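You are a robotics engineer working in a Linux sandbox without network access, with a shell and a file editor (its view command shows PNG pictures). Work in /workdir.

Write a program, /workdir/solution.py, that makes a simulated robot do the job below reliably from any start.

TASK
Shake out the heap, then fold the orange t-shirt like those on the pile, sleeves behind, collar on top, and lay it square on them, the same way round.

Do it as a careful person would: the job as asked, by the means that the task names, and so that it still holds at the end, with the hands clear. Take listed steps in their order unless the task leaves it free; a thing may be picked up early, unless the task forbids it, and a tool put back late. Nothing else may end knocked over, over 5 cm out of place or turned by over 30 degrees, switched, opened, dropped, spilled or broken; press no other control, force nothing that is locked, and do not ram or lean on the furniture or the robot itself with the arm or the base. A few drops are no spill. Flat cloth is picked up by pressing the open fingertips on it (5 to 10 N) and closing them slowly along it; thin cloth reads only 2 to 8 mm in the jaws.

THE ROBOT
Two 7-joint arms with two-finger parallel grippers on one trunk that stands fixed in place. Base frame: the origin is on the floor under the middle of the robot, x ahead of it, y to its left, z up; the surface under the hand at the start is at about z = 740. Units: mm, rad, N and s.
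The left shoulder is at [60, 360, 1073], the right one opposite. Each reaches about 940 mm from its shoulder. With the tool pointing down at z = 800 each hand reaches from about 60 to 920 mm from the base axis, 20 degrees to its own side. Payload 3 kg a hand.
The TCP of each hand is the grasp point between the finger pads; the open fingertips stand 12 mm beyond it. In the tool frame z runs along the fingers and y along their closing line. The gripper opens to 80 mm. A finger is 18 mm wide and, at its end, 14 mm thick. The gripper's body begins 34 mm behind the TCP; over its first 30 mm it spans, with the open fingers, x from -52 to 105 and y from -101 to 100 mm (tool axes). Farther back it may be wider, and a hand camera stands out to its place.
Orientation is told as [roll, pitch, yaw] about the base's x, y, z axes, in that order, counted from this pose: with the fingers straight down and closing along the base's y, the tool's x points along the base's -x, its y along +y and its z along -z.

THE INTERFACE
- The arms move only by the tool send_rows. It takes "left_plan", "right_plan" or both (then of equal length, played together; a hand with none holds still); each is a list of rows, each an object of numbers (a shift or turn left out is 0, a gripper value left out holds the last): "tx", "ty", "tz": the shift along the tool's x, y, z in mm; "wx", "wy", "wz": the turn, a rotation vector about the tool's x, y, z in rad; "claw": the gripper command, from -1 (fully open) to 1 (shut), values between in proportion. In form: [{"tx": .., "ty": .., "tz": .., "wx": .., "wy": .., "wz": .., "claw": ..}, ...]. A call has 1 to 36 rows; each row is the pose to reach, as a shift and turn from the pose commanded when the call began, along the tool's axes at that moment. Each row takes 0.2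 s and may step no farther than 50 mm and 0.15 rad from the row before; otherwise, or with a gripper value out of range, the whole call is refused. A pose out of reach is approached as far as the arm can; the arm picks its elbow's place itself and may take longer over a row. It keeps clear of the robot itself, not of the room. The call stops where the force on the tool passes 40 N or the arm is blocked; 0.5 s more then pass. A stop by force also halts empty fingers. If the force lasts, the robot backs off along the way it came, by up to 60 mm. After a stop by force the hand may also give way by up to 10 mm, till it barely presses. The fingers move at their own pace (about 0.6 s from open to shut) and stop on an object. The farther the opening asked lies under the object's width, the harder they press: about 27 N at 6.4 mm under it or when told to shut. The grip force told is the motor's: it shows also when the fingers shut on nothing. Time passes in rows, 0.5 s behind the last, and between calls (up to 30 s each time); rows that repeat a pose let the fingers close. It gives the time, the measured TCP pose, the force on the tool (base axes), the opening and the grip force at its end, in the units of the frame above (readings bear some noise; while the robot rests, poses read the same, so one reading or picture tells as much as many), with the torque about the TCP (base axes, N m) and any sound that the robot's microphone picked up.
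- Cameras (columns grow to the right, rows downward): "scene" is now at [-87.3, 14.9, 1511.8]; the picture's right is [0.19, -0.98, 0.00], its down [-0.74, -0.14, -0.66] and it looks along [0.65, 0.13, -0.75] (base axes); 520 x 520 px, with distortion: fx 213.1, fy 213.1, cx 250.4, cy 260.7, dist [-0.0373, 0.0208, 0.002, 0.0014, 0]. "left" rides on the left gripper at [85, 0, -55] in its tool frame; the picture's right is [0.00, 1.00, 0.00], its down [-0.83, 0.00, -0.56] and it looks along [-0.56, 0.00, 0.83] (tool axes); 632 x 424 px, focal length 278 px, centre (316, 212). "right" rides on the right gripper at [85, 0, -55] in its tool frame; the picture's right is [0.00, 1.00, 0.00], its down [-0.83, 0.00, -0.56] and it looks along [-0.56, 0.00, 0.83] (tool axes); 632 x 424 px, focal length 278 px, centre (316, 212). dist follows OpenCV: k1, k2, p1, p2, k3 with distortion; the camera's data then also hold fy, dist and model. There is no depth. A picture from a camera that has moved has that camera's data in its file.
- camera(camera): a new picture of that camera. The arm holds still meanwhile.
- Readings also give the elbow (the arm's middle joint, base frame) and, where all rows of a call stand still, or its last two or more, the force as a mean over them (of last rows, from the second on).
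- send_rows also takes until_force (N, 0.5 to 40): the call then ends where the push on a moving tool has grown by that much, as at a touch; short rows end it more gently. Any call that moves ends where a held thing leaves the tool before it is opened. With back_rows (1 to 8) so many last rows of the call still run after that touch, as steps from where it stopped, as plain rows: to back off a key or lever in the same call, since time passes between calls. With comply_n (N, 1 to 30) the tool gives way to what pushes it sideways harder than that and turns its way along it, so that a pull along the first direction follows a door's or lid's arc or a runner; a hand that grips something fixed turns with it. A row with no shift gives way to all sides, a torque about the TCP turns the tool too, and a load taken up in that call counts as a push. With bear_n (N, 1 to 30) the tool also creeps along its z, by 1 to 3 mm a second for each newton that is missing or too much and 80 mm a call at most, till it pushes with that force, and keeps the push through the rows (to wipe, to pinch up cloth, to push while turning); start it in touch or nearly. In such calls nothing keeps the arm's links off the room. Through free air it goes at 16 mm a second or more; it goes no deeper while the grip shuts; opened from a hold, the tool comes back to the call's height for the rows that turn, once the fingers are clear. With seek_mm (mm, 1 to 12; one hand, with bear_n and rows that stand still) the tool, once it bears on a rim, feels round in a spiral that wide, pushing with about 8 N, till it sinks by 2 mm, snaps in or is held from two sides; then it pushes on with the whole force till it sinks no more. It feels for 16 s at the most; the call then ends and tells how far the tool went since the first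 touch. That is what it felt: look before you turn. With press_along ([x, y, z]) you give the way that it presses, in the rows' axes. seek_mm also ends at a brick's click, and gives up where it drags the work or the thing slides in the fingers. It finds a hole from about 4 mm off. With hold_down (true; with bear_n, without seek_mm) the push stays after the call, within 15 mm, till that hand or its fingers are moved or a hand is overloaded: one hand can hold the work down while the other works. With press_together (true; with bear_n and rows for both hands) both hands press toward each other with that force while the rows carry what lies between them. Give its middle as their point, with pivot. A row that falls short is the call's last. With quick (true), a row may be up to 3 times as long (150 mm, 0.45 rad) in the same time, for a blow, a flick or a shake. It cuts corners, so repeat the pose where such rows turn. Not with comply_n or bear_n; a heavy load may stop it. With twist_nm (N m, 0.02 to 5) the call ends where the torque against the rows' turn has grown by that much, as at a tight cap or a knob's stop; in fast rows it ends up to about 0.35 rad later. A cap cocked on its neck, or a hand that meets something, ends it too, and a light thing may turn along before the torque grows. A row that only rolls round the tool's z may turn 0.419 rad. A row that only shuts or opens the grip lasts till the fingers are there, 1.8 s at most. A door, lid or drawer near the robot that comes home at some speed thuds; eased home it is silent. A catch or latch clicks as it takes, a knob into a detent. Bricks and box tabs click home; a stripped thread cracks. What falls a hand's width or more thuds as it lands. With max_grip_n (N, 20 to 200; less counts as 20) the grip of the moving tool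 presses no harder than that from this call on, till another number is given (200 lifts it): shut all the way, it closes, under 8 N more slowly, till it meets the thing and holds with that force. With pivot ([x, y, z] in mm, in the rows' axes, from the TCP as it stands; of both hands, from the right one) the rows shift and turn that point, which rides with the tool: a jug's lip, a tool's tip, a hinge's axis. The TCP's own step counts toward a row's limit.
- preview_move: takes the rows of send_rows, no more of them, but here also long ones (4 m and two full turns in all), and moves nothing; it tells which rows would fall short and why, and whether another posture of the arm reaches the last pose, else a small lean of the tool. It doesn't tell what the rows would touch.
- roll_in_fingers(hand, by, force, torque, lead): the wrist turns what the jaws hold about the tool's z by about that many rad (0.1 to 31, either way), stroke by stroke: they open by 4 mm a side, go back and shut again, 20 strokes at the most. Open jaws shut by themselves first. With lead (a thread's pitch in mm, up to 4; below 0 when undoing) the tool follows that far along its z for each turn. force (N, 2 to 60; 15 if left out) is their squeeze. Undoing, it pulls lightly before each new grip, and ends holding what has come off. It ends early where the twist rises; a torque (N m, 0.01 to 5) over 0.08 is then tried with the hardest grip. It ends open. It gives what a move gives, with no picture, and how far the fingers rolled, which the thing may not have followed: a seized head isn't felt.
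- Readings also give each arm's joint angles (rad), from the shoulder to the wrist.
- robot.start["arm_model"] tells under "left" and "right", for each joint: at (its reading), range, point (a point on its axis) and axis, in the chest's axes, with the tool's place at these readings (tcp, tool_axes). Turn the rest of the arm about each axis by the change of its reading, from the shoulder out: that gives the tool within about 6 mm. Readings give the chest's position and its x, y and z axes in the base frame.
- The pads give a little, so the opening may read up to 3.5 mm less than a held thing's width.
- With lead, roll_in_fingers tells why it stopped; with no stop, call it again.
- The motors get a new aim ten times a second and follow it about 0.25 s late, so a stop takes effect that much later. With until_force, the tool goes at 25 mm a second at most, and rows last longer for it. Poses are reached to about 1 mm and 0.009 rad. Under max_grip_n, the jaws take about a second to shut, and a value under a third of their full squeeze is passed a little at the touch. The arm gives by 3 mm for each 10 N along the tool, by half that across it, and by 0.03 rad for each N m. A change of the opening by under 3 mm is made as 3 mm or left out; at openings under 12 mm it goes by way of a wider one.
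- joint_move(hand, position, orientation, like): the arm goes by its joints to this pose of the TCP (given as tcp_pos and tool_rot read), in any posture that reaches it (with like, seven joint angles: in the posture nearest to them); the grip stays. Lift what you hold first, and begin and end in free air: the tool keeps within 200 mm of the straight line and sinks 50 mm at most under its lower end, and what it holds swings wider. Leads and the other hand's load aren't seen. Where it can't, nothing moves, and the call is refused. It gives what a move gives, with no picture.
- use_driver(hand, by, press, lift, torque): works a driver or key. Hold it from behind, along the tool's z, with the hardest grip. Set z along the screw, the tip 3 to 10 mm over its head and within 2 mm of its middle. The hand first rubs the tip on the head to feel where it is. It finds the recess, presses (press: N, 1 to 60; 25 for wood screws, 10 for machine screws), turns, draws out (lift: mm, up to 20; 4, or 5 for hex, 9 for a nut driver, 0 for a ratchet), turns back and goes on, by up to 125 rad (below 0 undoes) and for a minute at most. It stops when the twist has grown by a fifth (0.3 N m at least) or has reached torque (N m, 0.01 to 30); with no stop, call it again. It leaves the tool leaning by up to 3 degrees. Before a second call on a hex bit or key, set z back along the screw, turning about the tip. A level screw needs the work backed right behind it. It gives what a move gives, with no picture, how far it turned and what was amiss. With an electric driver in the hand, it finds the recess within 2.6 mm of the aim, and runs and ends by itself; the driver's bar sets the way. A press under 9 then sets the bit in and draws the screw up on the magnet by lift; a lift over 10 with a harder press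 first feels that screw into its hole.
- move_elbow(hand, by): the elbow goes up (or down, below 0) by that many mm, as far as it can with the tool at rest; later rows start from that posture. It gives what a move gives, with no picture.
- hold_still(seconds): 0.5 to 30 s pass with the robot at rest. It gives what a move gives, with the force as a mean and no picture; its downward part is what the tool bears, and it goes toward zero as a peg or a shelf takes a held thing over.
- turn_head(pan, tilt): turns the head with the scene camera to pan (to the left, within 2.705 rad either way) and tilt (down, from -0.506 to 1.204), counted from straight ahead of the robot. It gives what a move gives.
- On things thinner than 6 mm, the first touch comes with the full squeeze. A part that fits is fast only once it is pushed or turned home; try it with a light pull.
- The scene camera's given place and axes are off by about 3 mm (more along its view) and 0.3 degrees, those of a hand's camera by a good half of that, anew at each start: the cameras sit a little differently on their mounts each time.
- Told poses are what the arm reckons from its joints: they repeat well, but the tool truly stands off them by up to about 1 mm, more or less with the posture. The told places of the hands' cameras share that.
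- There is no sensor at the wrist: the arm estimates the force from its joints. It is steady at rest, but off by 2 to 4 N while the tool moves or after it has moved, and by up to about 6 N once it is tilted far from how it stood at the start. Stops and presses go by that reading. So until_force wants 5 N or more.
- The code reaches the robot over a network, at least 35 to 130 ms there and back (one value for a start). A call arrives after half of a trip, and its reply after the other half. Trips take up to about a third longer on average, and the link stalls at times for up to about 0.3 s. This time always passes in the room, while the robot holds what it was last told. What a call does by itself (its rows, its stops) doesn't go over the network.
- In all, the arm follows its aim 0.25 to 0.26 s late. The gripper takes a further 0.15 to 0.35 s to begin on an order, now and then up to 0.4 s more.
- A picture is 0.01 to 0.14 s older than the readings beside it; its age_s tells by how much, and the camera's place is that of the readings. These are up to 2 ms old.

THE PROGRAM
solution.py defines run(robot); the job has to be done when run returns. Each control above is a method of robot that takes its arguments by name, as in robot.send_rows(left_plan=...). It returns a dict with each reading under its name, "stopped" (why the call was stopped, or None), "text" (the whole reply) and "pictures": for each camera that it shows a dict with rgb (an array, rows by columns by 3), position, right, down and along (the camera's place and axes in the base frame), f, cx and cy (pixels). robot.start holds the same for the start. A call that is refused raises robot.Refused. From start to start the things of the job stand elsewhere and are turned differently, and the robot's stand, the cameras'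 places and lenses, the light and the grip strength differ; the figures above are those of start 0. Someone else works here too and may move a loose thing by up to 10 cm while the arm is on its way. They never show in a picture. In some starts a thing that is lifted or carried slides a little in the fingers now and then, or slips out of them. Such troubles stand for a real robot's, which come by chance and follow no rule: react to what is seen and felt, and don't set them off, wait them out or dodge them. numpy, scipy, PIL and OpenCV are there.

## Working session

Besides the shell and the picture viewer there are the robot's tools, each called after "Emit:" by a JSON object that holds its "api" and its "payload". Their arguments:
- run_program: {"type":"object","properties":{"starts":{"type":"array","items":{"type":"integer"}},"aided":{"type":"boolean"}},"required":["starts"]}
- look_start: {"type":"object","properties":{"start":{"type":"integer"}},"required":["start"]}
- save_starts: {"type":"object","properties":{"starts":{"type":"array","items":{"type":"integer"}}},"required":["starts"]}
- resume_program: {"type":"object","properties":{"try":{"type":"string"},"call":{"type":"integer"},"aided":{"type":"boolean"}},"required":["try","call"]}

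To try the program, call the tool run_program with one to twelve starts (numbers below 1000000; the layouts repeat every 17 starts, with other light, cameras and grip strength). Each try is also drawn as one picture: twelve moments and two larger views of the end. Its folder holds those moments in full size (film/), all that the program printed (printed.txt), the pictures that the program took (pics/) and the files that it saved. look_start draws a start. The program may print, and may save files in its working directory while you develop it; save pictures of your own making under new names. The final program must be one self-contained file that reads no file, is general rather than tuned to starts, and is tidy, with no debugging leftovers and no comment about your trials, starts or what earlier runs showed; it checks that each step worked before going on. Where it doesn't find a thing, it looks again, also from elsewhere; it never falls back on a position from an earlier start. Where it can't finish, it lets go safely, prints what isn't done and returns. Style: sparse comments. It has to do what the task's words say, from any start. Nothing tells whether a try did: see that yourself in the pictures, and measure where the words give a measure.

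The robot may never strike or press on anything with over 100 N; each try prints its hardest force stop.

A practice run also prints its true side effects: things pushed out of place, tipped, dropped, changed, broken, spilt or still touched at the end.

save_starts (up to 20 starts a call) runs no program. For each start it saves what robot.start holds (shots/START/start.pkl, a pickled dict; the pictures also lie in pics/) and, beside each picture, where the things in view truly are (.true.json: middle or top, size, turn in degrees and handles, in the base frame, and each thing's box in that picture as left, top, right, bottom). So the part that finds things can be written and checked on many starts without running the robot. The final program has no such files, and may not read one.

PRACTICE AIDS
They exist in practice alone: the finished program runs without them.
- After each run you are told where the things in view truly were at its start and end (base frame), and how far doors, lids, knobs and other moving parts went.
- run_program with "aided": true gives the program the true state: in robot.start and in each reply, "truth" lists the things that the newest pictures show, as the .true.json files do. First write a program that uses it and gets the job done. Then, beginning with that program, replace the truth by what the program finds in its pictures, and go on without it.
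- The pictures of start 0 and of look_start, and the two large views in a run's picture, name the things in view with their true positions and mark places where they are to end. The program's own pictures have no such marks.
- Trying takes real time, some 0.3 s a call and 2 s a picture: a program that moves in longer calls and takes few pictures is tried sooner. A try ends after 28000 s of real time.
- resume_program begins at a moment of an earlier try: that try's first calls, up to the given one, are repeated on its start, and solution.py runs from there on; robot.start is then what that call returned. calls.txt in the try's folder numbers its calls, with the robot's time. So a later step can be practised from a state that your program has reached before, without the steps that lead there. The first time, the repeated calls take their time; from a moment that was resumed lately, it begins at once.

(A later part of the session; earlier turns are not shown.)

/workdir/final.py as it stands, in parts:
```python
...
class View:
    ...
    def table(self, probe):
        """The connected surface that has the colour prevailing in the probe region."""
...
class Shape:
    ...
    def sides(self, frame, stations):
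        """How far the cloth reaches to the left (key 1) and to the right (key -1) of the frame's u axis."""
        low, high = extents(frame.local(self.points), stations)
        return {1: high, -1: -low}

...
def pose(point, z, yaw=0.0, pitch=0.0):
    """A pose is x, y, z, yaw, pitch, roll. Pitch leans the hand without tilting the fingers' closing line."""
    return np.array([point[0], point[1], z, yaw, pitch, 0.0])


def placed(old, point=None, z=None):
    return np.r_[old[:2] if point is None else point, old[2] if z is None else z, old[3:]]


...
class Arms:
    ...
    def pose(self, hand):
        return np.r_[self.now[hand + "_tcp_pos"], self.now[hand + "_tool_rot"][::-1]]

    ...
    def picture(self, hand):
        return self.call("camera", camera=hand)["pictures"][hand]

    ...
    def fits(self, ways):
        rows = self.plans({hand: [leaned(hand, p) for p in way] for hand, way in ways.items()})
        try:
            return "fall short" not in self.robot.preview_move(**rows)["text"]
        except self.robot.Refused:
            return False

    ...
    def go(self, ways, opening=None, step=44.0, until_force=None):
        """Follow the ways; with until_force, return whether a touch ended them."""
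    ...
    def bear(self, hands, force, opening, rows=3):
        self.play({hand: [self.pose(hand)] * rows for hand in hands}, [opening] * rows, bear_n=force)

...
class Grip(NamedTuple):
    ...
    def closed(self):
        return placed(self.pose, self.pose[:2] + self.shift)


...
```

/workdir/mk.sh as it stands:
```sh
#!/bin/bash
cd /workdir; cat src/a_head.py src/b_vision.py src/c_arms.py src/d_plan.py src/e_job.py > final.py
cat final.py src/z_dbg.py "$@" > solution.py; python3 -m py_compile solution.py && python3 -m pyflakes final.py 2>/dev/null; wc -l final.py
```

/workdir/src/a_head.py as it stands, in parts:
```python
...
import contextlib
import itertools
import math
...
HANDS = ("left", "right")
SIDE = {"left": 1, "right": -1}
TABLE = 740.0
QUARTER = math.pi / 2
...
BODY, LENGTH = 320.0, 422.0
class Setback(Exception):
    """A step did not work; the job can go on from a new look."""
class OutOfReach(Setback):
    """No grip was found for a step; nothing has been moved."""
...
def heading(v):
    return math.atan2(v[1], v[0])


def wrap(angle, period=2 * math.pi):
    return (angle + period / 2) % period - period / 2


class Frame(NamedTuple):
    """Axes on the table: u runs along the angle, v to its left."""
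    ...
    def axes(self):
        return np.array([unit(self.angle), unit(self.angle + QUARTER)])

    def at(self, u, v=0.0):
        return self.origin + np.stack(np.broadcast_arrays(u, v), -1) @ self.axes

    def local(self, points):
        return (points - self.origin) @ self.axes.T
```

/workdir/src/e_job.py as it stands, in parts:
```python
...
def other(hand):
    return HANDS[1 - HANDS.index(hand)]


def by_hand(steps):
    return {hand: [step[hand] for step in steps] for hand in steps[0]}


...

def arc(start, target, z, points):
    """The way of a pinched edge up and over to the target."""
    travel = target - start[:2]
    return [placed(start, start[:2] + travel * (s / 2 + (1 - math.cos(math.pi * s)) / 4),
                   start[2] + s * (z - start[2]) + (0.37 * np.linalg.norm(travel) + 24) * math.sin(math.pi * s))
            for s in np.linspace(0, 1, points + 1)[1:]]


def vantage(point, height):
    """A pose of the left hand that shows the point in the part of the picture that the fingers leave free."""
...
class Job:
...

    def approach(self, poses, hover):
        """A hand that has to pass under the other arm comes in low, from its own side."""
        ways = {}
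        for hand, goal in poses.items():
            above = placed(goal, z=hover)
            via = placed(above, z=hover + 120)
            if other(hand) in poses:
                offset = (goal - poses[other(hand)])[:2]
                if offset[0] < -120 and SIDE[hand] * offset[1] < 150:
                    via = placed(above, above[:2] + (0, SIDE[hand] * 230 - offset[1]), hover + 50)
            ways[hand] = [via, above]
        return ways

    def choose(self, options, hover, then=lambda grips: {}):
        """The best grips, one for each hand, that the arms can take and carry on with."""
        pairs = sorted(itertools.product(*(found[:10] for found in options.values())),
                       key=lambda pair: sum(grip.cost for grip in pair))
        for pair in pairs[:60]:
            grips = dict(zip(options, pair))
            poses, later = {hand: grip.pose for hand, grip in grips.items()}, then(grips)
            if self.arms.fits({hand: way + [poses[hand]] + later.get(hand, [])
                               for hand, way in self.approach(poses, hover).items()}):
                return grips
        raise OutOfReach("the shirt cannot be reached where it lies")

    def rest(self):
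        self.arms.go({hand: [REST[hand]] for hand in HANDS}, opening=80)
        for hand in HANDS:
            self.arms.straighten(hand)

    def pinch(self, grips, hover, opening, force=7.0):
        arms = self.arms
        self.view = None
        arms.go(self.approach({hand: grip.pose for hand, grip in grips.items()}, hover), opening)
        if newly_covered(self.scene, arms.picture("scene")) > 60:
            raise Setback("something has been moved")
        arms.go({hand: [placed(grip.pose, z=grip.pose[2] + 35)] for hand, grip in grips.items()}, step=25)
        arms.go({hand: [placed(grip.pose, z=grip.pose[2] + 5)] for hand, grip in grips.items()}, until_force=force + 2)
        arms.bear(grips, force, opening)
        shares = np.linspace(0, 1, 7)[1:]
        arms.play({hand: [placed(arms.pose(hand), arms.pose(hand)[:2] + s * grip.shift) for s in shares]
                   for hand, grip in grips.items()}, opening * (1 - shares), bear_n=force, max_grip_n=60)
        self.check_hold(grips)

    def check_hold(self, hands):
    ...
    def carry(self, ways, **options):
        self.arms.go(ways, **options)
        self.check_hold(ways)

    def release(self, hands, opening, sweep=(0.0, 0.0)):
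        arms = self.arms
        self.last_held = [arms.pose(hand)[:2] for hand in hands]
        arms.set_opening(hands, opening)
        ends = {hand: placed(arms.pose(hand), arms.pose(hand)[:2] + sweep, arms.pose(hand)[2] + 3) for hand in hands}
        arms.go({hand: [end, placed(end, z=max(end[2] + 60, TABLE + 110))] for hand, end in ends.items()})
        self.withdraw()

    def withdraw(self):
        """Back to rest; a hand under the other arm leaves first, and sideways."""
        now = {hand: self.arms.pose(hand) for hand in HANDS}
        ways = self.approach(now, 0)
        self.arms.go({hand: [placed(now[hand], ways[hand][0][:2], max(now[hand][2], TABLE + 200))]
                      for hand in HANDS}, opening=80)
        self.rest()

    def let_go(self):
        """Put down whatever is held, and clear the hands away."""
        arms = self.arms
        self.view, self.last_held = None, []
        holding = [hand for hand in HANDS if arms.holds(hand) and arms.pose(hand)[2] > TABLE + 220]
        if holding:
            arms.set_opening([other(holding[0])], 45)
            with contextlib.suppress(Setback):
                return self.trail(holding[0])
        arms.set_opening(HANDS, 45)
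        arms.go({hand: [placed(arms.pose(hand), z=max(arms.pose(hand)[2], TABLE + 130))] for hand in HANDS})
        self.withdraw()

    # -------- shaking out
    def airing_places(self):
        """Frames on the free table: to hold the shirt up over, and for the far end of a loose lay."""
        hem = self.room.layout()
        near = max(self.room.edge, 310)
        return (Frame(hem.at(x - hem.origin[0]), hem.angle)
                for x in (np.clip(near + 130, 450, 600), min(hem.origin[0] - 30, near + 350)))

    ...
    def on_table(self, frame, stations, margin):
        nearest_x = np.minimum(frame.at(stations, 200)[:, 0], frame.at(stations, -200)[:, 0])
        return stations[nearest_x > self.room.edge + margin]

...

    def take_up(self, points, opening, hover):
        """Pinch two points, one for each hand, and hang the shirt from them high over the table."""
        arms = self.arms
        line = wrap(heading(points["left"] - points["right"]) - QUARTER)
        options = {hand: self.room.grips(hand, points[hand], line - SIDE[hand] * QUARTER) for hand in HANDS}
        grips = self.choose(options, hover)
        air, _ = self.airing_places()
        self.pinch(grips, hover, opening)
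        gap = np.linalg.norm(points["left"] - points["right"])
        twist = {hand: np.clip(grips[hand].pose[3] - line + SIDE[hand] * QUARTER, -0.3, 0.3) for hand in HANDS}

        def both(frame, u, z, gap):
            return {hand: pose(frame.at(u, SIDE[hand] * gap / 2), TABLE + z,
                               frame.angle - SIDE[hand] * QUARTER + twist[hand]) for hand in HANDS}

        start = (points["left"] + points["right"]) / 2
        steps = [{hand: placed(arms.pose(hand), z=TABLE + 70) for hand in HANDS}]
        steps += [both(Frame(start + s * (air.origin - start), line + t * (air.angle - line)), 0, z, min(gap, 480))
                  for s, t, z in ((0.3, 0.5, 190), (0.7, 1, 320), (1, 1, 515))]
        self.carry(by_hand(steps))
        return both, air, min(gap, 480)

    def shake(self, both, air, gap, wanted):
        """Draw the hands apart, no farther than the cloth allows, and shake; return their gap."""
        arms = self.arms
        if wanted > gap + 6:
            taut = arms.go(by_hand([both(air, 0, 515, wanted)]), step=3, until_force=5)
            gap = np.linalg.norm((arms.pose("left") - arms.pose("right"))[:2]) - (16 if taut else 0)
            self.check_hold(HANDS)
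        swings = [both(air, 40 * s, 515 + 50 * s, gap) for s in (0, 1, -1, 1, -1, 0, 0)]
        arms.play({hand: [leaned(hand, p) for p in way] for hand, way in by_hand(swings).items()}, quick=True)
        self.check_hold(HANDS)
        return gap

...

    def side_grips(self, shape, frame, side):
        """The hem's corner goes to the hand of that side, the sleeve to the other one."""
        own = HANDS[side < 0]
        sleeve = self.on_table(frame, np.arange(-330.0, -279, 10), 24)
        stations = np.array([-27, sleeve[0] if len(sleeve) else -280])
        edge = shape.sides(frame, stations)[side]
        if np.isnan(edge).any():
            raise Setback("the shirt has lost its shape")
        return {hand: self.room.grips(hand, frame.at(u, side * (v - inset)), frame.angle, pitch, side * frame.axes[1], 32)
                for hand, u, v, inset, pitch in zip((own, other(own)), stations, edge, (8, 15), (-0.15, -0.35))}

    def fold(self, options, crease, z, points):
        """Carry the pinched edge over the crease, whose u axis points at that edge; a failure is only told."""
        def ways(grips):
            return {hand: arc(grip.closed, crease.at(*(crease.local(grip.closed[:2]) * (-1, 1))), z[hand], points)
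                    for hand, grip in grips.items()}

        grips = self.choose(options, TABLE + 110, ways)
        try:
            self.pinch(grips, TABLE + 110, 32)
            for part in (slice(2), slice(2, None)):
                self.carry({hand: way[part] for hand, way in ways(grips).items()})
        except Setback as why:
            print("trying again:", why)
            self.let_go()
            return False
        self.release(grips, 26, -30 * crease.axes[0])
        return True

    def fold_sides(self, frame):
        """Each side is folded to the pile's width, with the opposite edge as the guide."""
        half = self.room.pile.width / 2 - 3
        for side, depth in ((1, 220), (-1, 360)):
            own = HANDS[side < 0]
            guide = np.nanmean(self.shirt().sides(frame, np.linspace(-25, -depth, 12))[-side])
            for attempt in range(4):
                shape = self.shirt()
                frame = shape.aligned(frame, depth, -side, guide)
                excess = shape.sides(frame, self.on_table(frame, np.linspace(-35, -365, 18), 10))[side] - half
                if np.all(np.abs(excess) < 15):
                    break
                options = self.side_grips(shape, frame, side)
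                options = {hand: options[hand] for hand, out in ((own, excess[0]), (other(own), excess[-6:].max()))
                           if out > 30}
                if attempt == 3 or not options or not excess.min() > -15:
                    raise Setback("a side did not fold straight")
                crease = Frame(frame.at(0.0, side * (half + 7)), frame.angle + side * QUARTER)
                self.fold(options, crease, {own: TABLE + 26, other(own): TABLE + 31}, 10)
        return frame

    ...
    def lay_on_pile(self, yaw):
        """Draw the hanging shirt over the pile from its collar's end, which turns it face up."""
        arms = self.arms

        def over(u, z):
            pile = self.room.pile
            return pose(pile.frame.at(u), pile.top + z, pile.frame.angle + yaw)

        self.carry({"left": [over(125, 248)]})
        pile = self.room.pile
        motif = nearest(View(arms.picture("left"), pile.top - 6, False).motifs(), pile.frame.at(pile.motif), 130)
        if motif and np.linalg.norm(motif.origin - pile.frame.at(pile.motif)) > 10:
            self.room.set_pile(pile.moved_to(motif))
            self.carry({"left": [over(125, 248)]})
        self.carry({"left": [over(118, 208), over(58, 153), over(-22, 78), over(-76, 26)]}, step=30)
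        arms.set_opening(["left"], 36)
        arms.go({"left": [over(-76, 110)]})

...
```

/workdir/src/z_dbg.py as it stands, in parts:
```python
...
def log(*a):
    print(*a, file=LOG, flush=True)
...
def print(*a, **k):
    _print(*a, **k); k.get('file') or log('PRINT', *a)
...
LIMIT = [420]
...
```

```bash
cd /workdir; cp -r src src_v2; python3 - <<'E'
import re
p='src/e_job.py'; s=open(p).read()
def rep(a,b):
    global s
    assert s.count(a)==1,(s.count(a),a)
    s=s.replace(a,b)

rep('''def arc(start''','''def under_other_arm(hand, poses):
    if other(hand) not in poses:
        return False
    offset = poses[hand] - poses[other(hand)]
    return offset[0] < -120 and SIDE[hand] * offset[1] < 150


def approach(poses, hover):
    """A hand that has to pass under the other arm comes in low, from its own side."""
    ways = {}
    for hand, goal in poses.items():
        via = placed(goal, z=hover + 120)
        if under_other_arm(hand, poses):
            via = placed(goal, (goal[0], poses[other(hand)][1] + SIDE[hand] * 230), hover + 50)
        ways[hand] = [via, placed(goal, z=hover)]
    return ways


def arc(start''')
a=s.index('    def approach(self'); b=s.index('    def choose(self')
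s=s[:a]+s[b:]
s=s.replace('self.approach(','approach(')
a=s.index('    def choose(self'); b=s.index('    def rest(self')
s=s[:a]+'''    def choose(self, options, hover, then=lambda grips: {}):
        """The best grips, one for each hand, that the arms can take and carry on with, with room between them."""
        pairs = sorted(itertools.product(*(found[:40] for found in options.values())),
                       key=lambda pair: sum(grip.cost for grip in pair))
        for pair in pairs[:8] + pairs[8:400:7]:
            grips = dict(zip(options, pair))
            poses, later = {hand: grip.pose for hand, grip in grips.items()}, then(grips)
            ways = {hand: way + [poses[hand]] + later.get(hand, []) for hand, way in approach(poses, hover).items()}
            if self.arms.fits({hand: [placed(p, z=p[2] + 25 * under_other_arm(hand, poses)) for p in way]
                               for hand, way in ways.items()}):
                return grips
        raise OutOfReach("the shirt cannot be reached where it lies")

'''+s[b:]
rep('''            raise Setback("something has been moved")
''','''            raise Setback("something has been moved")
        self.last_held = [grip.pose[:2] for grip in grips.values()]
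''')
rep('''bear_n=force, max_grip_n=60)
''','''bear_n=force, max_grip_n=60)
        arms.bear(grips, force, 0)
''')
rep('''    def release(self, hands, opening, sweep=(0.0, 0.0)):
''','''    def release(self, hands, opening, sweeps=None):
''')
rep('''        ends = {hand: placed(arms.pose(hand), arms.pose(hand)[:2] + sweep, arms.pose(hand)[2] + 3) for hand in hands}
''','''        ends = {hand: arms.pose(hand) + np.r_[sweeps[hand] if sweeps else (0, 0), 3, 0, 0, 0] for hand in hands}
''')
rep('''        self.view, self.last_held = None, []
''','''        self.view = None
''')
rep('''        arms.go({hand: [placed(arms.pose(hand), z=max(arms.pose(hand)[2], TABLE + 130))] for hand in HANDS})
        self.withdraw()
''','''        for hand, height in zip(sorted(HANDS, key=lambda hand: -arms.pose(hand)[0]), (230, 110)):
            with contextlib.suppress(Setback):
                arms.go({hand: [placed(arms.pose(hand), z=max(arms.pose(hand)[2], TABLE + height))]})
        self.withdraw()
''')
a=s.index('    def take_up(self'); b=s.index('    def shake(self')
s=s[:a]+'''    def take_up(self, points, opening, hover):
        """Pinch two points, one for each hand, and hang the shirt from them high over the table."""
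        line = wrap(heading(points["left"] - points["right"]) - QUARTER)
        start, span = (points["left"] + points["right"]) / 2, min(np.linalg.norm(points["left"] - points["right"]), 480)
        air, _ = self.airing_places()

        def holding(grips, frame, u, z, gap):
            twist = {hand: np.clip(grips[hand].pose[3] - line + SIDE[hand] * QUARTER, -0.3, 0.3) for hand in HANDS}
            return {hand: pose(frame.at(u, SIDE[hand] * gap / 2), TABLE + z,
                               frame.angle - SIDE[hand] * QUARTER + twist[hand]) for hand in HANDS}

        def lifting(grips):
            frames = [(Frame(start + s * (air.origin - start), line + t * (air.angle - line)), z)
                      for s, t, z in ((0.3, 0.5, 190), (0.7, 1, 320), (1, 1, 515))]
            return by_hand([{hand: placed(grips[hand].pose, z=TABLE + 70) for hand in HANDS}]
                           + [holding(grips, frame, 0, z, span) for frame, z in frames])

        options = {hand: self.room.grips(hand, points[hand], line - SIDE[hand] * QUARTER) for hand in HANDS}
        chosen = self.choose(options, hover, lifting)
        self.pinch(chosen, hover, opening)
        self.carry(lifting(chosen))
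        return functools.partial(holding, chosen), air, span

'''+s[b:]
a=s.index('    def side_grips(self'); b=s.index('    def fold_sides(self')
s=s[:a]+'''    def side_grips(self, shape, frame, side):
        """The hem's corner goes to the hand of that side; the other one takes the sleeve, by its end if it can."""
        own = HANDS[side < 0]
        station = [*self.on_table(frame, np.arange(-330.0, -279, 10), 24), -280][0]
        corner, sleeve = shape.sides(frame, [-27, station])[side]
        if np.isnan(corner + sleeve):
            raise Setback("the shirt has lost its shape")

        def grips(hand, u, v, pitch, extra=0.0):
            found = self.room.grips(hand, frame.at(u, side * v), frame.angle, pitch, side * frame.axes[1], 32)
            return [grip._replace(cost=grip.cost + extra) for grip in found]

        on_sleeve = [grip for v in np.arange(sleeve - 15, min(sleeve - 16, BODY / 2 + 5), -20)
                     for grip in grips(other(own), station, v, -0.35, (sleeve - 15 - v) / 100)]
        return {own: grips(own, -27, corner - 8, -0.15), other(own): sorted(on_sleeve, key=lambda grip: grip.cost)}

    def fold(self, options, crease, z, points):
        """Carry the pinched edge over the crease, whose u axis points at that edge; a failure is only told."""
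        def askew(grip):
            return abs(math.cos(grip.pose[3] - crease.angle))

        def target(grip):
            u, v = crease.local(grip.closed[:2])
            return crease.at(16 * askew(grip) - u, v)

        def ways(grips):
            return {hand: arc(grip.closed, target(grip), z[hand], points) for hand, grip in grips.items()}

        grips = self.choose(options, TABLE + 110, ways)
        try:
            self.pinch(grips, TABLE + 110, 32)
            for part in (slice(2), slice(2, None)):
                self.carry({hand: way[part] for hand, way in ways(grips).items()})
        except Setback as why:
            print("trying again:", why)
            self.let_go()
            return False
        self.release(grips, 28, {hand: -30 * (1 - askew(grip)) * crease.axes[0] for hand, grip in grips.items()})
        return True

'''+s[b:]
rep("half = self.room.pile.width / 2 - 3","half = self.room.pile.width / 2 - 1")
rep("for side, depth in ((1, 220), (-1, 360)):","for side, depth, sleeve_z in ((1, 220, TABLE + 31), (-1, 360, TABLE + 44)):")
rep("other(own): TABLE + 31}","other(own): sleeve_z}")
rep("if np.all(np.abs(excess) < 15):","if excess.max() < 15 and excess.min() > -20:")
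rep("not excess.min() > -15:","not excess.min() > -20:")
s=s.replace("over(-76,","over(-69,")
open(p,'w').write(s)
p='src/a_head.py'; s=open(p).read()
rep("import itertools","import functools\nimport itertools")
open(p,'w').write(s)
E
cat > dev/x_stereo.py <<'E'

LIMIT[0] = 340
def stereo(job, tag, point, z):
    log('>> stereo', tag)
    for dy in (-45, 45):
        job.arms.go({"left": [vantage((point[0], min(point[1], job.arms.wall - 205) + dy), z - TABLE + 270)]}, opening=80)
        pic = job.arms.picture("left")
        pickle.dump(pic, open(f'st_{tag}_{dy}.pkl', 'wb'))
_stack = Job.stack
def stack(self, frame):
    stereo(self, 'table', frame.at(-110), TABLE + 20)
    _stack(self, frame)
    LIMIT[0] += 80
    pile = self.room.pile; arms = self.arms
    stereo(self, 'a', pile.frame.origin, pile.top + 20)
    over = lambda u, v, z: pose(pile.frame.at(u, v), pile.top + z, pile.frame.angle)
    way = []
    for u, v in ((-50, -23), (-50, 23), (0, 23), (0, -23), (45, -23), (45, 23), (85, 0)):
        arms.go({"left": way + [over(u, v, 75), over(u, v, 36)]}, opening=80)
        arms.bear(["left"], 15, 80, 7)
        way = [over(u, v, 75)]
    arms.go({"left": way + [over(-80, 0, 200)]})
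    stereo(self, 'b', pile.frame.origin, pile.top + 20)
Job.stack = stack
E
./mk.sh dev/x_stereo.py; cat dev/o2.py | head -40; cd dev && timeout 500 python3 o2.py 2>&1 | tail -15
```

```text
1131 final.py
from off import *
A='/workdir/runs/027_start37/pics/%s_left.png'; B='/workdir/runs/030_start37/pics/%s_left.png'; C='/workdir/runs/027_start34/pics/%s_left.png'
def flow(run,seq,pile,f):
    job,m,_=job_for(run); st=[0]; m.pics['left']=load(pile)
    def look(p,h,z):
        Job.look(job,p,h,z)
        return View(load(pile if h==400 else seq[min(st[0],len(seq)-1)]),z)
    job.look=look; job.survey=lambda:None
    def rel(*a,**k): Job.release(job,*a,**k); st[0]+=1; print('released',np.round(job.last_held).tolist())
    job.release=rel
    try: f(job)
    except Setback as e: print('SETBACK',e)
    print(job.to_do,m.n)
flow('027_start37',[A%'016',A%'039',A%'061',B%'095',B%'114',B%'152'],A%'011',lambda j:j.do())
def g(j):
    s=j.shirt(); j.turn_over(s,s.hems()[0]); s=j.shirt(); j.spread_by_hem(s,s.hems()[0]); j.fetch(j.shirt()); j.fetch_from_pile(); j.let_go()
flow('027_start34',[C%'114',C%'293',C%'037'],C%'012',g)
released [[437.0, 164.0], [399.0, -214.0]]
released [[780.0, 52.0], [780.0, -232.0]]
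released [[777.0, -32.0], [474.0, -45.0]]
released [[787.0, -140.0], [484.0, -135.0]]
released [[454.0, -35.0], [452.0, -154.0]]
offset (array([-0.99279849, -0.83490587]), -0.007998199496221048)
None 92
released [[386.0, 181.0], [462.0, -191.0]]
released [[773.0, 207.0], [828.0, -64.0]]
released [[536.0, -156.0]]
released [[469.0, 178.0]]
finding the shirt and the pile 67
```

Emit:
{"api": "run_program", "payload": {"starts": [63,64,65,66,67,70,71,72,74,76,78,79], "aided": true}}

```text
start 63: the program ran to its end; ended at 293 s after 169 calls; force stops 0; side effects: none; picture: runs/033_start63/film.png
truly, at the start (base frame, mm): orange t-shirt middle [626.0, 102.0, 772.0], its own corners (two of the hem, then the upper outer ends) [[549.0, 119.0, 741.0], [621.0, 107.0, 741.0], [647.0, -6.0, 741.0], [594.0, 191.0, 741.0]], the middle of its top edge [701.0, 58.0, 745.0], 20% lying open; folded orange t-shirt middle [615.0, 331.0, 771.0], turned -96.0 degrees; folded orange t-shirt middle [612.0, 317.0, 750.0], turned -99.0 degrees; honey jar middle [411.0, -295.0, 777.0], turned 0.0 degrees; jam jar middle [411.0, -371.0, 777.0], turned 0.0 degrees; pillar candle middle [411.0, -447.0, 781.0], turned 0.0 degrees
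truly, at the end (base frame, mm): orange t-shirt middle [593.0, 342.0, 795.0], its own corners (two of the hem, then the upper outer ends) [[671.0, 391.0, 788.0], [661.0, 311.0, 783.0], [629.0, 273.0, 796.0], [603.0, 394.0, 804.0]], the middle of its top edge [703.0, 336.0, 783.0], 25% lying open; jam jar middle [411.0, -371.0, 777.0], turned 0.0 degrees; honey jar middle [411.0, -295.0, 777.0], turned 0.0 degrees; pillar candle middle [411.0, -447.0, 781.0], turned 0.0 degrees; folded orange t-shirt middle [620.0, 331.0, 771.0], turned -97.0 degrees; folded orange t-shirt middle [615.0, 317.0, 750.0], turned -99.0 degrees; tea tin middle [411.0, -523.0, 780.0], turned 0.0 degrees; gift crate middle [610.0, -485.0, 763.0], turned -90.0 degrees; cinnamon tin middle [411.0, -599.0, 782.0], turned 0.0 degrees
offset (array([ 8.66347692, 14.27196564]), 0.15099182341049966)
done

start 64: the program ran to its end; ended at 341 s after 198 calls; force stops 0; side effects: none; picture: runs/033_start64/film.png
truly, at the start (base frame, mm): orange t-shirt middle [636.0, 65.0, 772.0], its own corners (two of the hem, then the upper outer ends) [[557.0, 59.0, 741.0], [629.0, 69.0, 741.0], [688.0, -32.0, 741.0], [579.0, 141.0, 741.0]], the middle of its top edge [720.0, 45.0, 745.0], 21% lying open; folded orange t-shirt middle [561.0, 269.0, 771.0], turned -72.0 degrees; folded orange t-shirt middle [563.0, 265.0, 750.0], turned -75.0 degrees; honey jar middle [411.0, -345.0, 777.0], turned 0.0 degrees; jam jar middle [411.0, -421.0, 777.0], turned 0.0 degrees
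truly, at the end (base frame, mm): orange t-shirt middle [565.0, -99.0, 747.0], its own corners (two of the hem, then the upper outer ends) [[742.0, 44.0, 766.0], [778.0, -207.0, 753.0], [484.0, -221.0, 746.0], [438.0, 75.0, 749.0]], the middle of its top edge [365.0, -108.0, 742.0], 78% lying open; honey jar middle [411.0, -345.0, 777.0], turned 0.0 degrees; jam jar middle [411.0, -421.0, 777.0], turned 0.0 degrees; folded orange t-shirt middle [563.0, 265.0, 750.0], turned -75.0 degrees; folded orange t-shirt middle [561.0, 269.0, 771.0], turned -72.0 degrees; pillar candle middle [411.0, -497.0, 781.0], turned 0.0 degrees; gift crate middle [610.0, -535.0, 763.0], turned -90.0 degrees; tea tin middle [411.0, -573.0, 780.0], turned 0.0 degrees; cinnamon tin middle [411.0, -649.0, 782.0], turned 0.0 degrees
starting over: a side did not fold straight
dev: time is up

start 65: the program ran to its end; ended at 300 s after 166 calls; force stops 0; side effects: none; picture: runs/033_start65/film.png
truly, at the start (base frame, mm): orange t-shirt middle [635.0, 208.0, 772.0], its own corners (two of the hem, then the upper outer ends) [[558.0, 226.0, 741.0], [630.0, 214.0, 741.0], [656.0, 100.0, 741.0], [604.0, 297.0, 741.0]], the middle of its top edge [710.0, 163.0, 745.0], 21% lying open; honey jar middle [461.0, -245.0, 777.0], turned 0.0 degrees; folded orange t-shirt middle [669.0, 507.0, 771.0], turned -90.0 degrees; folded orange t-shirt middle [668.0, 498.0, 750.0], turned -92.0 degrees; jam jar middle [461.0, -321.0, 777.0], turned 0.0 degrees
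truly, at the end (base frame, mm): orange t-shirt middle [655.0, 506.0, 793.0], its own corners (two of the hem, then the upper outer ends) [[734.0, 596.0, 783.0], [740.0, 427.0, 788.0], [692.0, 410.0, 800.0], [690.0, 509.0, 788.0]], the middle of its top edge [763.0, 513.0, 784.0], 29% lying open; jam jar middle [461.0, -321.0, 777.0], turned 0.0 degrees; pillar candle middle [461.0, -397.0, 781.0], turned 0.0 degrees; honey jar middle [461.0, -245.0, 777.0], turned 0.0 degrees; tea tin middle [461.0, -473.0, 780.0], turned 0.0 degrees; cinnamon tin middle [461.0, -549.0, 782.0], turned 0.0 degrees; gift crate middle [660.0, -435.0, 763.0], turned -90.0 degrees; folded orange t-shirt middle [670.0, 507.0, 771.0], turned -89.0 degrees; folded orange t-shirt middle [668.0, 499.0, 750.0], turned -92.0 degrees
offset (array([ 7.1090302 , 10.85030384]), 0.10619094175511723)
done

start 66: the program ran to its end; ended at 344 s after 158 calls; force stops 0; side effects: tee is still touched; picture: runs/033_start66/film.png
truly, at the start (base frame, mm): orange t-shirt middle [709.0, 128.0, 772.0], its own corners (two of the hem, then the upper outer ends) [[632.0, 108.0, 741.0], [702.0, 130.0, 741.0], [776.0, 40.0, 741.0], [641.0, 193.0, 741.0]], the middle of its top edge [796.0, 121.0, 745.0], 20% lying open; honey jar middle [561.0, -295.0, 777.0], turned 0.0 degrees; jam jar middle [561.0, -371.0, 777.0], turned 0.0 degrees; folded orange t-shirt middle [804.0, 327.0, 771.0], turned -107.0 degrees; pillar candle middle [561.0, -447.0, 781.0], turned 0.0 degrees; folded orange t-shirt middle [799.0, 320.0, 750.0], turned -109.0 degrees
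truly, at the end (base frame, mm): orange t-shirt middle [649.0, -39.0, 752.0], its own corners (two of the hem, then the upper outer ends) [[844.0, 142.0, 743.0], [860.0, -168.0, 742.0], [531.0, -246.0, 783.0], [535.0, 152.0, 791.0]], the middle of its top edge [622.0, -56.0, 742.0], 72% lying open; honey jar middle [561.0, -295.0, 777.0], turned 0.0 degrees; jam jar middle [561.0, -371.0, 777.0], turned 0.0 degrees; pillar candle middle [561.0, -447.0, 781.0], turned 0.0 degrees; tea tin middle [561.0, -523.0, 780.0], turned 0.0 degrees; folded orange t-shirt middle [799.0, 320.0, 750.0], turned -109.0 degrees; folded orange t-shirt middle [804.0, 327.0, 771.0], turned -107.0 degrees; gift crate middle [760.0, -485.0, 763.0], turned -90.0 degrees; cinnamon tin middle [561.0, -599.0, 782.0], turned 0.0 degrees
dev: time is up

start 67: the program ran to its end; ended at 342 s after 244 calls; force stops 0; side effects: none; picture: runs/033_start67/film.png
truly, at the start (base frame, mm): orange t-shirt middle [530.0, 96.0, 772.0], its own corners (two of the hem, then the upper outer ends) [[454.0, 119.0, 741.0], [525.0, 101.0, 741.0], [542.0, -14.0, 741.0], [506.0, 187.0, 741.0]], the middle of its top edge [601.0, 45.0, 745.0], 21% lying open; folded orange t-shirt middle [649.0, 344.0, 771.0], turned -122.0 degrees; folded orange t-shirt middle [642.0, 341.0, 750.0], turned -125.0 degrees; honey jar middle [411.0, -345.0, 777.0], turned 0.0 degrees
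truly, at the end (base frame, mm): orange t-shirt middle [649.0, -15.0, 748.0], its own corners (two of the hem, then the upper outer ends) [[866.0, 51.0, 766.0], [858.0, -17.0, 773.0], [576.0, -72.0, 759.0], [564.0, 10.0, 751.0]], the middle of its top edge [453.0, -40.0, 742.0], 51% lying open; honey jar middle [411.0, -345.0, 777.0], turned 0.0 degrees; jam jar middle [411.0, -421.0, 777.0], turned 0.0 degrees; pillar candle middle [411.0, -497.0, 781.0], turned 0.0 degrees; tea tin middle [411.0, -573.0, 780.0], turned 0.0 degrees; gift crate middle [610.0, -535.0, 763.0], turned -90.0 degrees
starting over: the shirt cannot be reached where it lies
trying again: a hand fell short of its goal
trying again: a hand fell short of its goal
trying again: a hand fell short of its goal
trying again: a hand fell short of its goal
trying again: a hand fell short of its goal
trying again: a hand fell short of its goal
trying again: a hand fell short of its goal
trying again: a hand fell short of its goal
trying again: a hand fell short of its goal
trying again: a hand fell short of its goal
trying again: a hand fell short of its goal
trying again: a hand fell short of its goal
dev: time is up

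start 70: the program ran to its end; ended at 344 s after 171 calls; force stops 0; side effects: tee is still touched; picture: runs/033_start70/film.png
truly, at the start (base frame, mm): orange t-shirt middle [673.0, 88.0, 772.0], its own corners (two of the hem, then the upper outer ends) [[595.0, 75.0, 741.0], [666.0, 91.0, 741.0], [733.0, -4.0, 741.0], [610.0, 159.0, 741.0]], the middle of its top edge [759.0, 75.0, 745.0], 20% lying open; honey jar middle [511.0, -345.0, 777.0], turned 0.0 degrees; jam jar middle [511.0, -421.0, 777.0], turned 0.0 degrees; folded orange t-shirt middle [716.0, 283.0, 771.0], turned -90.0 degrees; folded orange t-shirt middle [715.0, 273.0, 750.0], turned -93.0 degrees; pillar candle middle [511.0, -497.0, 781.0], turned 0.0 degrees; gift crate middle [710.0, -535.0, 763.0], turned -90.0 degrees
truly, at the end (base frame, mm): orange t-shirt middle [612.0, -105.0, 751.0], its own corners (two of the hem, then the upper outer ends) [[750.0, 124.0, 742.0], [503.0, 113.0, 792.0], [548.0, -252.0, 748.0], [678.0, -174.0, 744.0]], the middle of its top edge [619.0, -297.0, 742.0], 74% lying open; honey jar middle [511.0, -345.0, 777.0], turned 0.0 degrees; jam jar middle [511.0, -421.0, 777.0], turned 0.0 degrees; pillar candle middle [511.0, -497.0, 781.0], turned 0.0 degrees; folded orange t-shirt middle [715.0, 273.0, 750.0], turned -93.0 degrees; folded orange t-shirt middle [716.0, 283.0, 771.0], turned -90.0 degrees; tea tin middle [511.0, -573.0, 780.0], turned 0.0 degrees; gift crate middle [710.0, -535.0, 763.0], turned -90.0 degrees; cinnamon tin middle [511.0, -649.0, 782.0], turned 0.0 degrees
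starting over: a side did not fold straight
trying again: no cloth in the right hand
dev: time is up

start 71: the program ran to its end; ended at 340 s after 267 calls; force stops 0; side effects: none; picture: runs/033_start71/film.png
truly, at the start (base frame, mm): orange t-shirt middle [514.0, 79.0, 772.0], its own corners (two of the hem, then the upper outer ends) [[436.0, 67.0, 741.0], [507.0, 82.0, 741.0], [573.0, -14.0, 741.0], [452.0, 151.0, 741.0]], the middle of its top edge [600.0, 65.0, 745.0], 21% lying open; folded orange t-shirt middle [644.0, 292.0, 771.0], turned -111.0 degrees; folded orange t-shirt middle [639.0, 288.0, 750.0], turned -113.0 degrees; honey jar middle [411.0, -345.0, 777.0], turned 0.0 degrees; jam jar middle [411.0, -421.0, 777.0], turned 0.0 degrees
truly, at the end (base frame, mm): orange t-shirt middle [643.0, -30.0, 749.0], its own corners (two of the hem, then the upper outer ends) [[849.0, 62.0, 774.0], [847.0, -24.0, 774.0], [558.0, -89.0, 763.0], [569.0, -4.0, 763.0]], the middle of its top edge [448.0, -58.0, 742.0], 51% lying open; honey jar middle [411.0, -345.0, 777.0], turned 0.0 degrees; jam jar middle [411.0, -421.0, 777.0], turned 0.0 degrees; folded orange t-shirt middle [644.0, 292.0, 771.0], turned -111.0 degrees; pillar candle middle [411.0, -497.0, 781.0], turned 0.0 degrees; folded orange t-shirt middle [639.0, 288.0, 750.0], turned -113.0 degrees; tea tin middle [411.0, -573.0, 780.0], turned 0.0 degrees; gift crate middle [610.0, -535.0, 763.0], turned -90.0 degrees; cinnamon tin middle [411.0, -649.0, 782.0], turned 0.0 degrees
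starting over: the shirt cannot be reached where it lies
trying again: a hand fell short of its goal
trying again: a hand fell short of its goal
trying again: a hand fell short of its goal
trying again: a hand fell short of its goal
trying again: a hand fell short of its goal
trying again: a hand fell short of its goal
trying again: a hand fell short of its goal
trying again: a hand fell short of its goal
trying again: a hand fell short of its goal
trying again: a hand fell short of its goal
trying again: a hand fell short of its goal
trying again: a hand fell short of its goal
starting over: the shirt would not lie flat
dev: time is up

start 72: the program ran to its end; ended at 345 s after 180 calls; force stops 0; side effects: none; picture: runs/033_start72/film.png
truly, at the start (base frame, mm): orange t-shirt middle [702.0, 152.0, 772.0], its own corners (two of the hem, then the upper outer ends) [[624.0, 138.0, 741.0], [695.0, 155.0, 741.0], [764.0, 61.0, 741.0], [637.0, 222.0, 741.0]], the middle of its top edge [788.0, 141.0, 745.0], 21% lying open; honey jar middle [561.0, -295.0, 777.0], turned 0.0 degrees; folded orange t-shirt middle [784.0, 360.0, 771.0], turned -77.0 degrees; folded orange t-shirt middle [786.0, 358.0, 750.0], turned -80.0 degrees; jam jar middle [561.0, -371.0, 777.0], turned 0.0 degrees
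truly, at the end (base frame, mm): orange t-shirt middle [631.0, -40.0, 746.0], its own corners (two of the hem, then the upper outer ends) [[552.0, 208.0, 762.0], [770.0, 155.0, 752.0], [813.0, -196.0, 752.0], [669.0, -77.0, 753.0]], the middle of its top edge [561.0, -229.0, 742.0], 70% lying open; honey jar middle [561.0, -295.0, 777.0], turned 0.0 degrees; jam jar middle [561.0, -371.0, 777.0], turned 0.0 degrees; pillar candle middle [561.0, -447.0, 781.0], turned 0.0 degrees; folded orange t-shirt middle [784.0, 360.0, 771.0], turned -77.0 degrees; folded orange t-shirt middle [786.0, 358.0, 750.0], turned -80.0 degrees; gift crate middle [760.0, -485.0, 763.0], turned -90.0 degrees; tea tin middle [561.0, -523.0, 780.0], turned 0.0 degrees; cinnamon tin middle [561.0, -599.0, 782.0], turned 0.0 degrees
starting over: a side did not fold straight
dev: time is up

start 74: the program ran to its end; ended at 342 s after 178 calls; force stops 1, the hardest at 54 N; side effects: tee is still touched; picture: runs/033_start74/film.png
truly, at the start (base frame, mm): orange t-shirt middle [690.0, 148.0, 772.0], its own corners (two of the hem, then the upper outer ends) [[611.0, 147.0, 741.0], [684.0, 152.0, 741.0], [735.0, 47.0, 741.0], [639.0, 227.0, 741.0]], the middle of its top edge [773.0, 122.0, 745.0], 20% lying open; honey jar middle [561.0, -295.0, 777.0], turned 0.0 degrees; folded orange t-shirt middle [665.0, 428.0, 771.0], turned -91.0 degrees; folded orange t-shirt middle [664.0, 418.0, 750.0], turned -94.0 degrees; jam jar middle [561.0, -371.0, 777.0], turned 0.0 degrees; pillar candle middle [561.0, -447.0, 781.0], turned 0.0 degrees
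truly, at the end (base frame, mm): orange t-shirt middle [586.0, -2.0, 1174.0], its own corners (two of the hem, then the upper outer ends) [[579.0, -91.0, 986.0], [605.0, -193.0, 1243.0], [601.0, -180.0, 1243.0], [548.0, 159.0, 1103.0]], the middle of its top edge [618.0, 82.0, 1216.0], 20% lying open
trying again: stopped in row 11 (left hand): the force on the tool passed its limit at 54 N (the readings are from after the stop) (hand on the other arm); the commanded pose is now the measured one
starting over: the shirt did not fold in half
trying again: a hand fell short of its goal
dev: time is up

start 76: the program ran to its end; ended at 344 s after 179 calls; force stops 0; side effects: tee is still touched; picture: runs/033_start76/film.png
truly, at the start (base frame, mm): orange t-shirt middle [618.0, 128.0, 772.0], its own corners (two of the hem, then the upper outer ends) [[547.0, 92.0, 741.0], [610.0, 128.0, 741.0], [703.0, 57.0, 741.0], [537.0, 176.0, 741.0]], the middle of its top edge [704.0, 140.0, 745.0], 20% lying open; honey jar middle [511.0, -295.0, 777.0], turned 0.0 degrees; jam jar middle [511.0, -371.0, 777.0], turned 0.0 degrees; folded orange t-shirt middle [733.0, 329.0, 771.0], turned -76.0 degrees; folded orange t-shirt middle [735.0, 327.0, 750.0], turned -78.0 degrees; pillar candle middle [511.0, -447.0, 781.0], turned 0.0 degrees; tea tin middle [511.0, -523.0, 780.0], turned 0.0 degrees; gift crate middle [710.0, -485.0, 763.0], turned -90.0 degrees
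truly, at the end (base frame, mm): orange t-shirt middle [647.0, -10.0, 745.0], its own corners (two of the hem, then the upper outer ends) [[870.0, 112.0, 742.0], [816.0, -154.0, 752.0], [527.0, -161.0, 758.0], [559.0, 192.0, 750.0]], the middle of its top edge [459.0, -13.0, 743.0], 83% lying open; honey jar middle [511.0, -295.0, 777.0], turned 0.0 degrees; jam jar middle [511.0, -371.0, 777.0], turned 0.0 degrees; folded orange t-shirt middle [735.0, 327.0, 750.0], turned -78.0 degrees; folded orange t-shirt middle [733.0, 329.0, 771.0], turned -76.0 degrees; pillar candle middle [511.0, -447.0, 781.0], turned 0.0 degrees; gift crate middle [710.0, -485.0, 763.0], turned -90.0 degrees; tea tin middle [511.0, -523.0, 780.0], turned 0.0 degrees; cinnamon tin middle [511.0, -599.0, 782.0], turned 0.0 degrees
starting over: a side did not fold straight
dev: time is up

start 78: the program ran to its end; ended at 282 s after 170 calls; force stops 0; side effects: none; picture: runs/033_start78/film.png
truly, at the start (base frame, mm): orange t-shirt middle [657.0, 37.0, 772.0], its own corners (two of the hem, then the upper outer ends) [[578.0, 48.0, 741.0], [651.0, 42.0, 741.0], [687.0, -69.0, 741.0], [617.0, 123.0, 741.0]], the middle of its top edge [735.0, 0.0, 745.0], 21% lying open; folded orange t-shirt middle [712.0, 342.0, 771.0], turned -75.0 degrees; folded orange t-shirt middle [714.0, 340.0, 750.0], turned -78.0 degrees; honey jar middle [461.0, -345.0, 777.0], turned 0.0 degrees; jam jar middle [461.0, -421.0, 777.0], turned 0.0 degrees; pillar candle middle [461.0, -497.0, 781.0], turned 0.0 degrees
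truly, at the end (base frame, mm): orange t-shirt middle [695.0, 338.0, 793.0], its own corners (two of the hem, then the upper outer ends) [[776.0, 427.0, 785.0], [791.0, 319.0, 783.0], [764.0, 301.0, 800.0], [679.0, 349.0, 787.0]], the middle of its top edge [795.0, 380.0, 783.0], 27% lying open; honey jar middle [461.0, -345.0, 777.0], turned 0.0 degrees; jam jar middle [461.0, -421.0, 777.0], turned 0.0 degrees; pillar candle middle [461.0, -497.0, 781.0], turned 0.0 degrees; folded orange t-shirt middle [723.0, 340.0, 771.0], turned -78.0 degrees; tea tin middle [461.0, -573.0, 780.0], turned 0.0 degrees; folded orange t-shirt middle [718.0, 341.0, 750.0], turned -78.0 degrees; cinnamon tin middle [461.0, -649.0, 782.0], turned 0.0 degrees; gift crate middle [660.0, -535.0, 763.0], turned -90.0 degrees
offset (array([1.79929596, 4.09814887]), 0.12255494192822614)
done

start 79: the program ran to its end; ended at 343 s after 192 calls; force stops 0; side effects: none; picture: runs/033_start79/film.png
truly, at the start (base frame, mm): orange t-shirt middle [564.0, 153.0, 772.0], its own corners (two of the hem, then the upper outer ends) [[485.0, 159.0, 741.0], [558.0, 157.0, 741.0], [599.0, 48.0, 741.0], [521.0, 237.0, 741.0]], the middle of its top edge [644.0, 119.0, 745.0], 21% lying open; folded orange t-shirt middle [614.0, 395.0, 771.0], turned -79.0 degrees; folded orange t-shirt middle [616.0, 393.0, 750.0], turned -82.0 degrees; honey jar middle [411.0, -295.0, 777.0], turned 0.0 degrees; jam jar middle [411.0, -371.0, 777.0], turned 0.0 degrees; leaflet middle [934.0, -435.0, 873.0], turned -90.0 degrees; gift crate middle [610.0, -485.0, 763.0], turned -90.0 degrees
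truly, at the end (base frame, mm): orange t-shirt middle [634.0, 405.0, 800.0], its own corners (two of the hem, then the upper outer ends) [[678.0, 496.0, 746.0], [701.0, 338.0, 783.0], [760.0, 356.0, 763.0], [649.0, 436.0, 791.0]], the middle of its top edge [660.0, 400.0, 783.0], 28% lying open; folded orange t-shirt middle [614.0, 395.0, 771.0], turned -79.0 degrees; folded orange t-shirt middle [616.0, 393.0, 750.0], turned -82.0 degrees; jam jar middle [411.0, -371.0, 777.0], turned 0.0 degrees; honey jar middle [411.0, -295.0, 777.0], turned 0.0 degrees; pillar candle middle [411.0, -447.0, 781.0], turned 0.0 degrees; tea tin middle [411.0, -523.0, 780.0], turned 0.0 degrees; gift crate middle [610.0, -485.0, 763.0], turned -90.0 degrees; cinnamon tin middle [411.0, -599.0, 782.0], turned 0.0 degrees
starting over: the shirt's front does not show on the pile
dev: time is up
```

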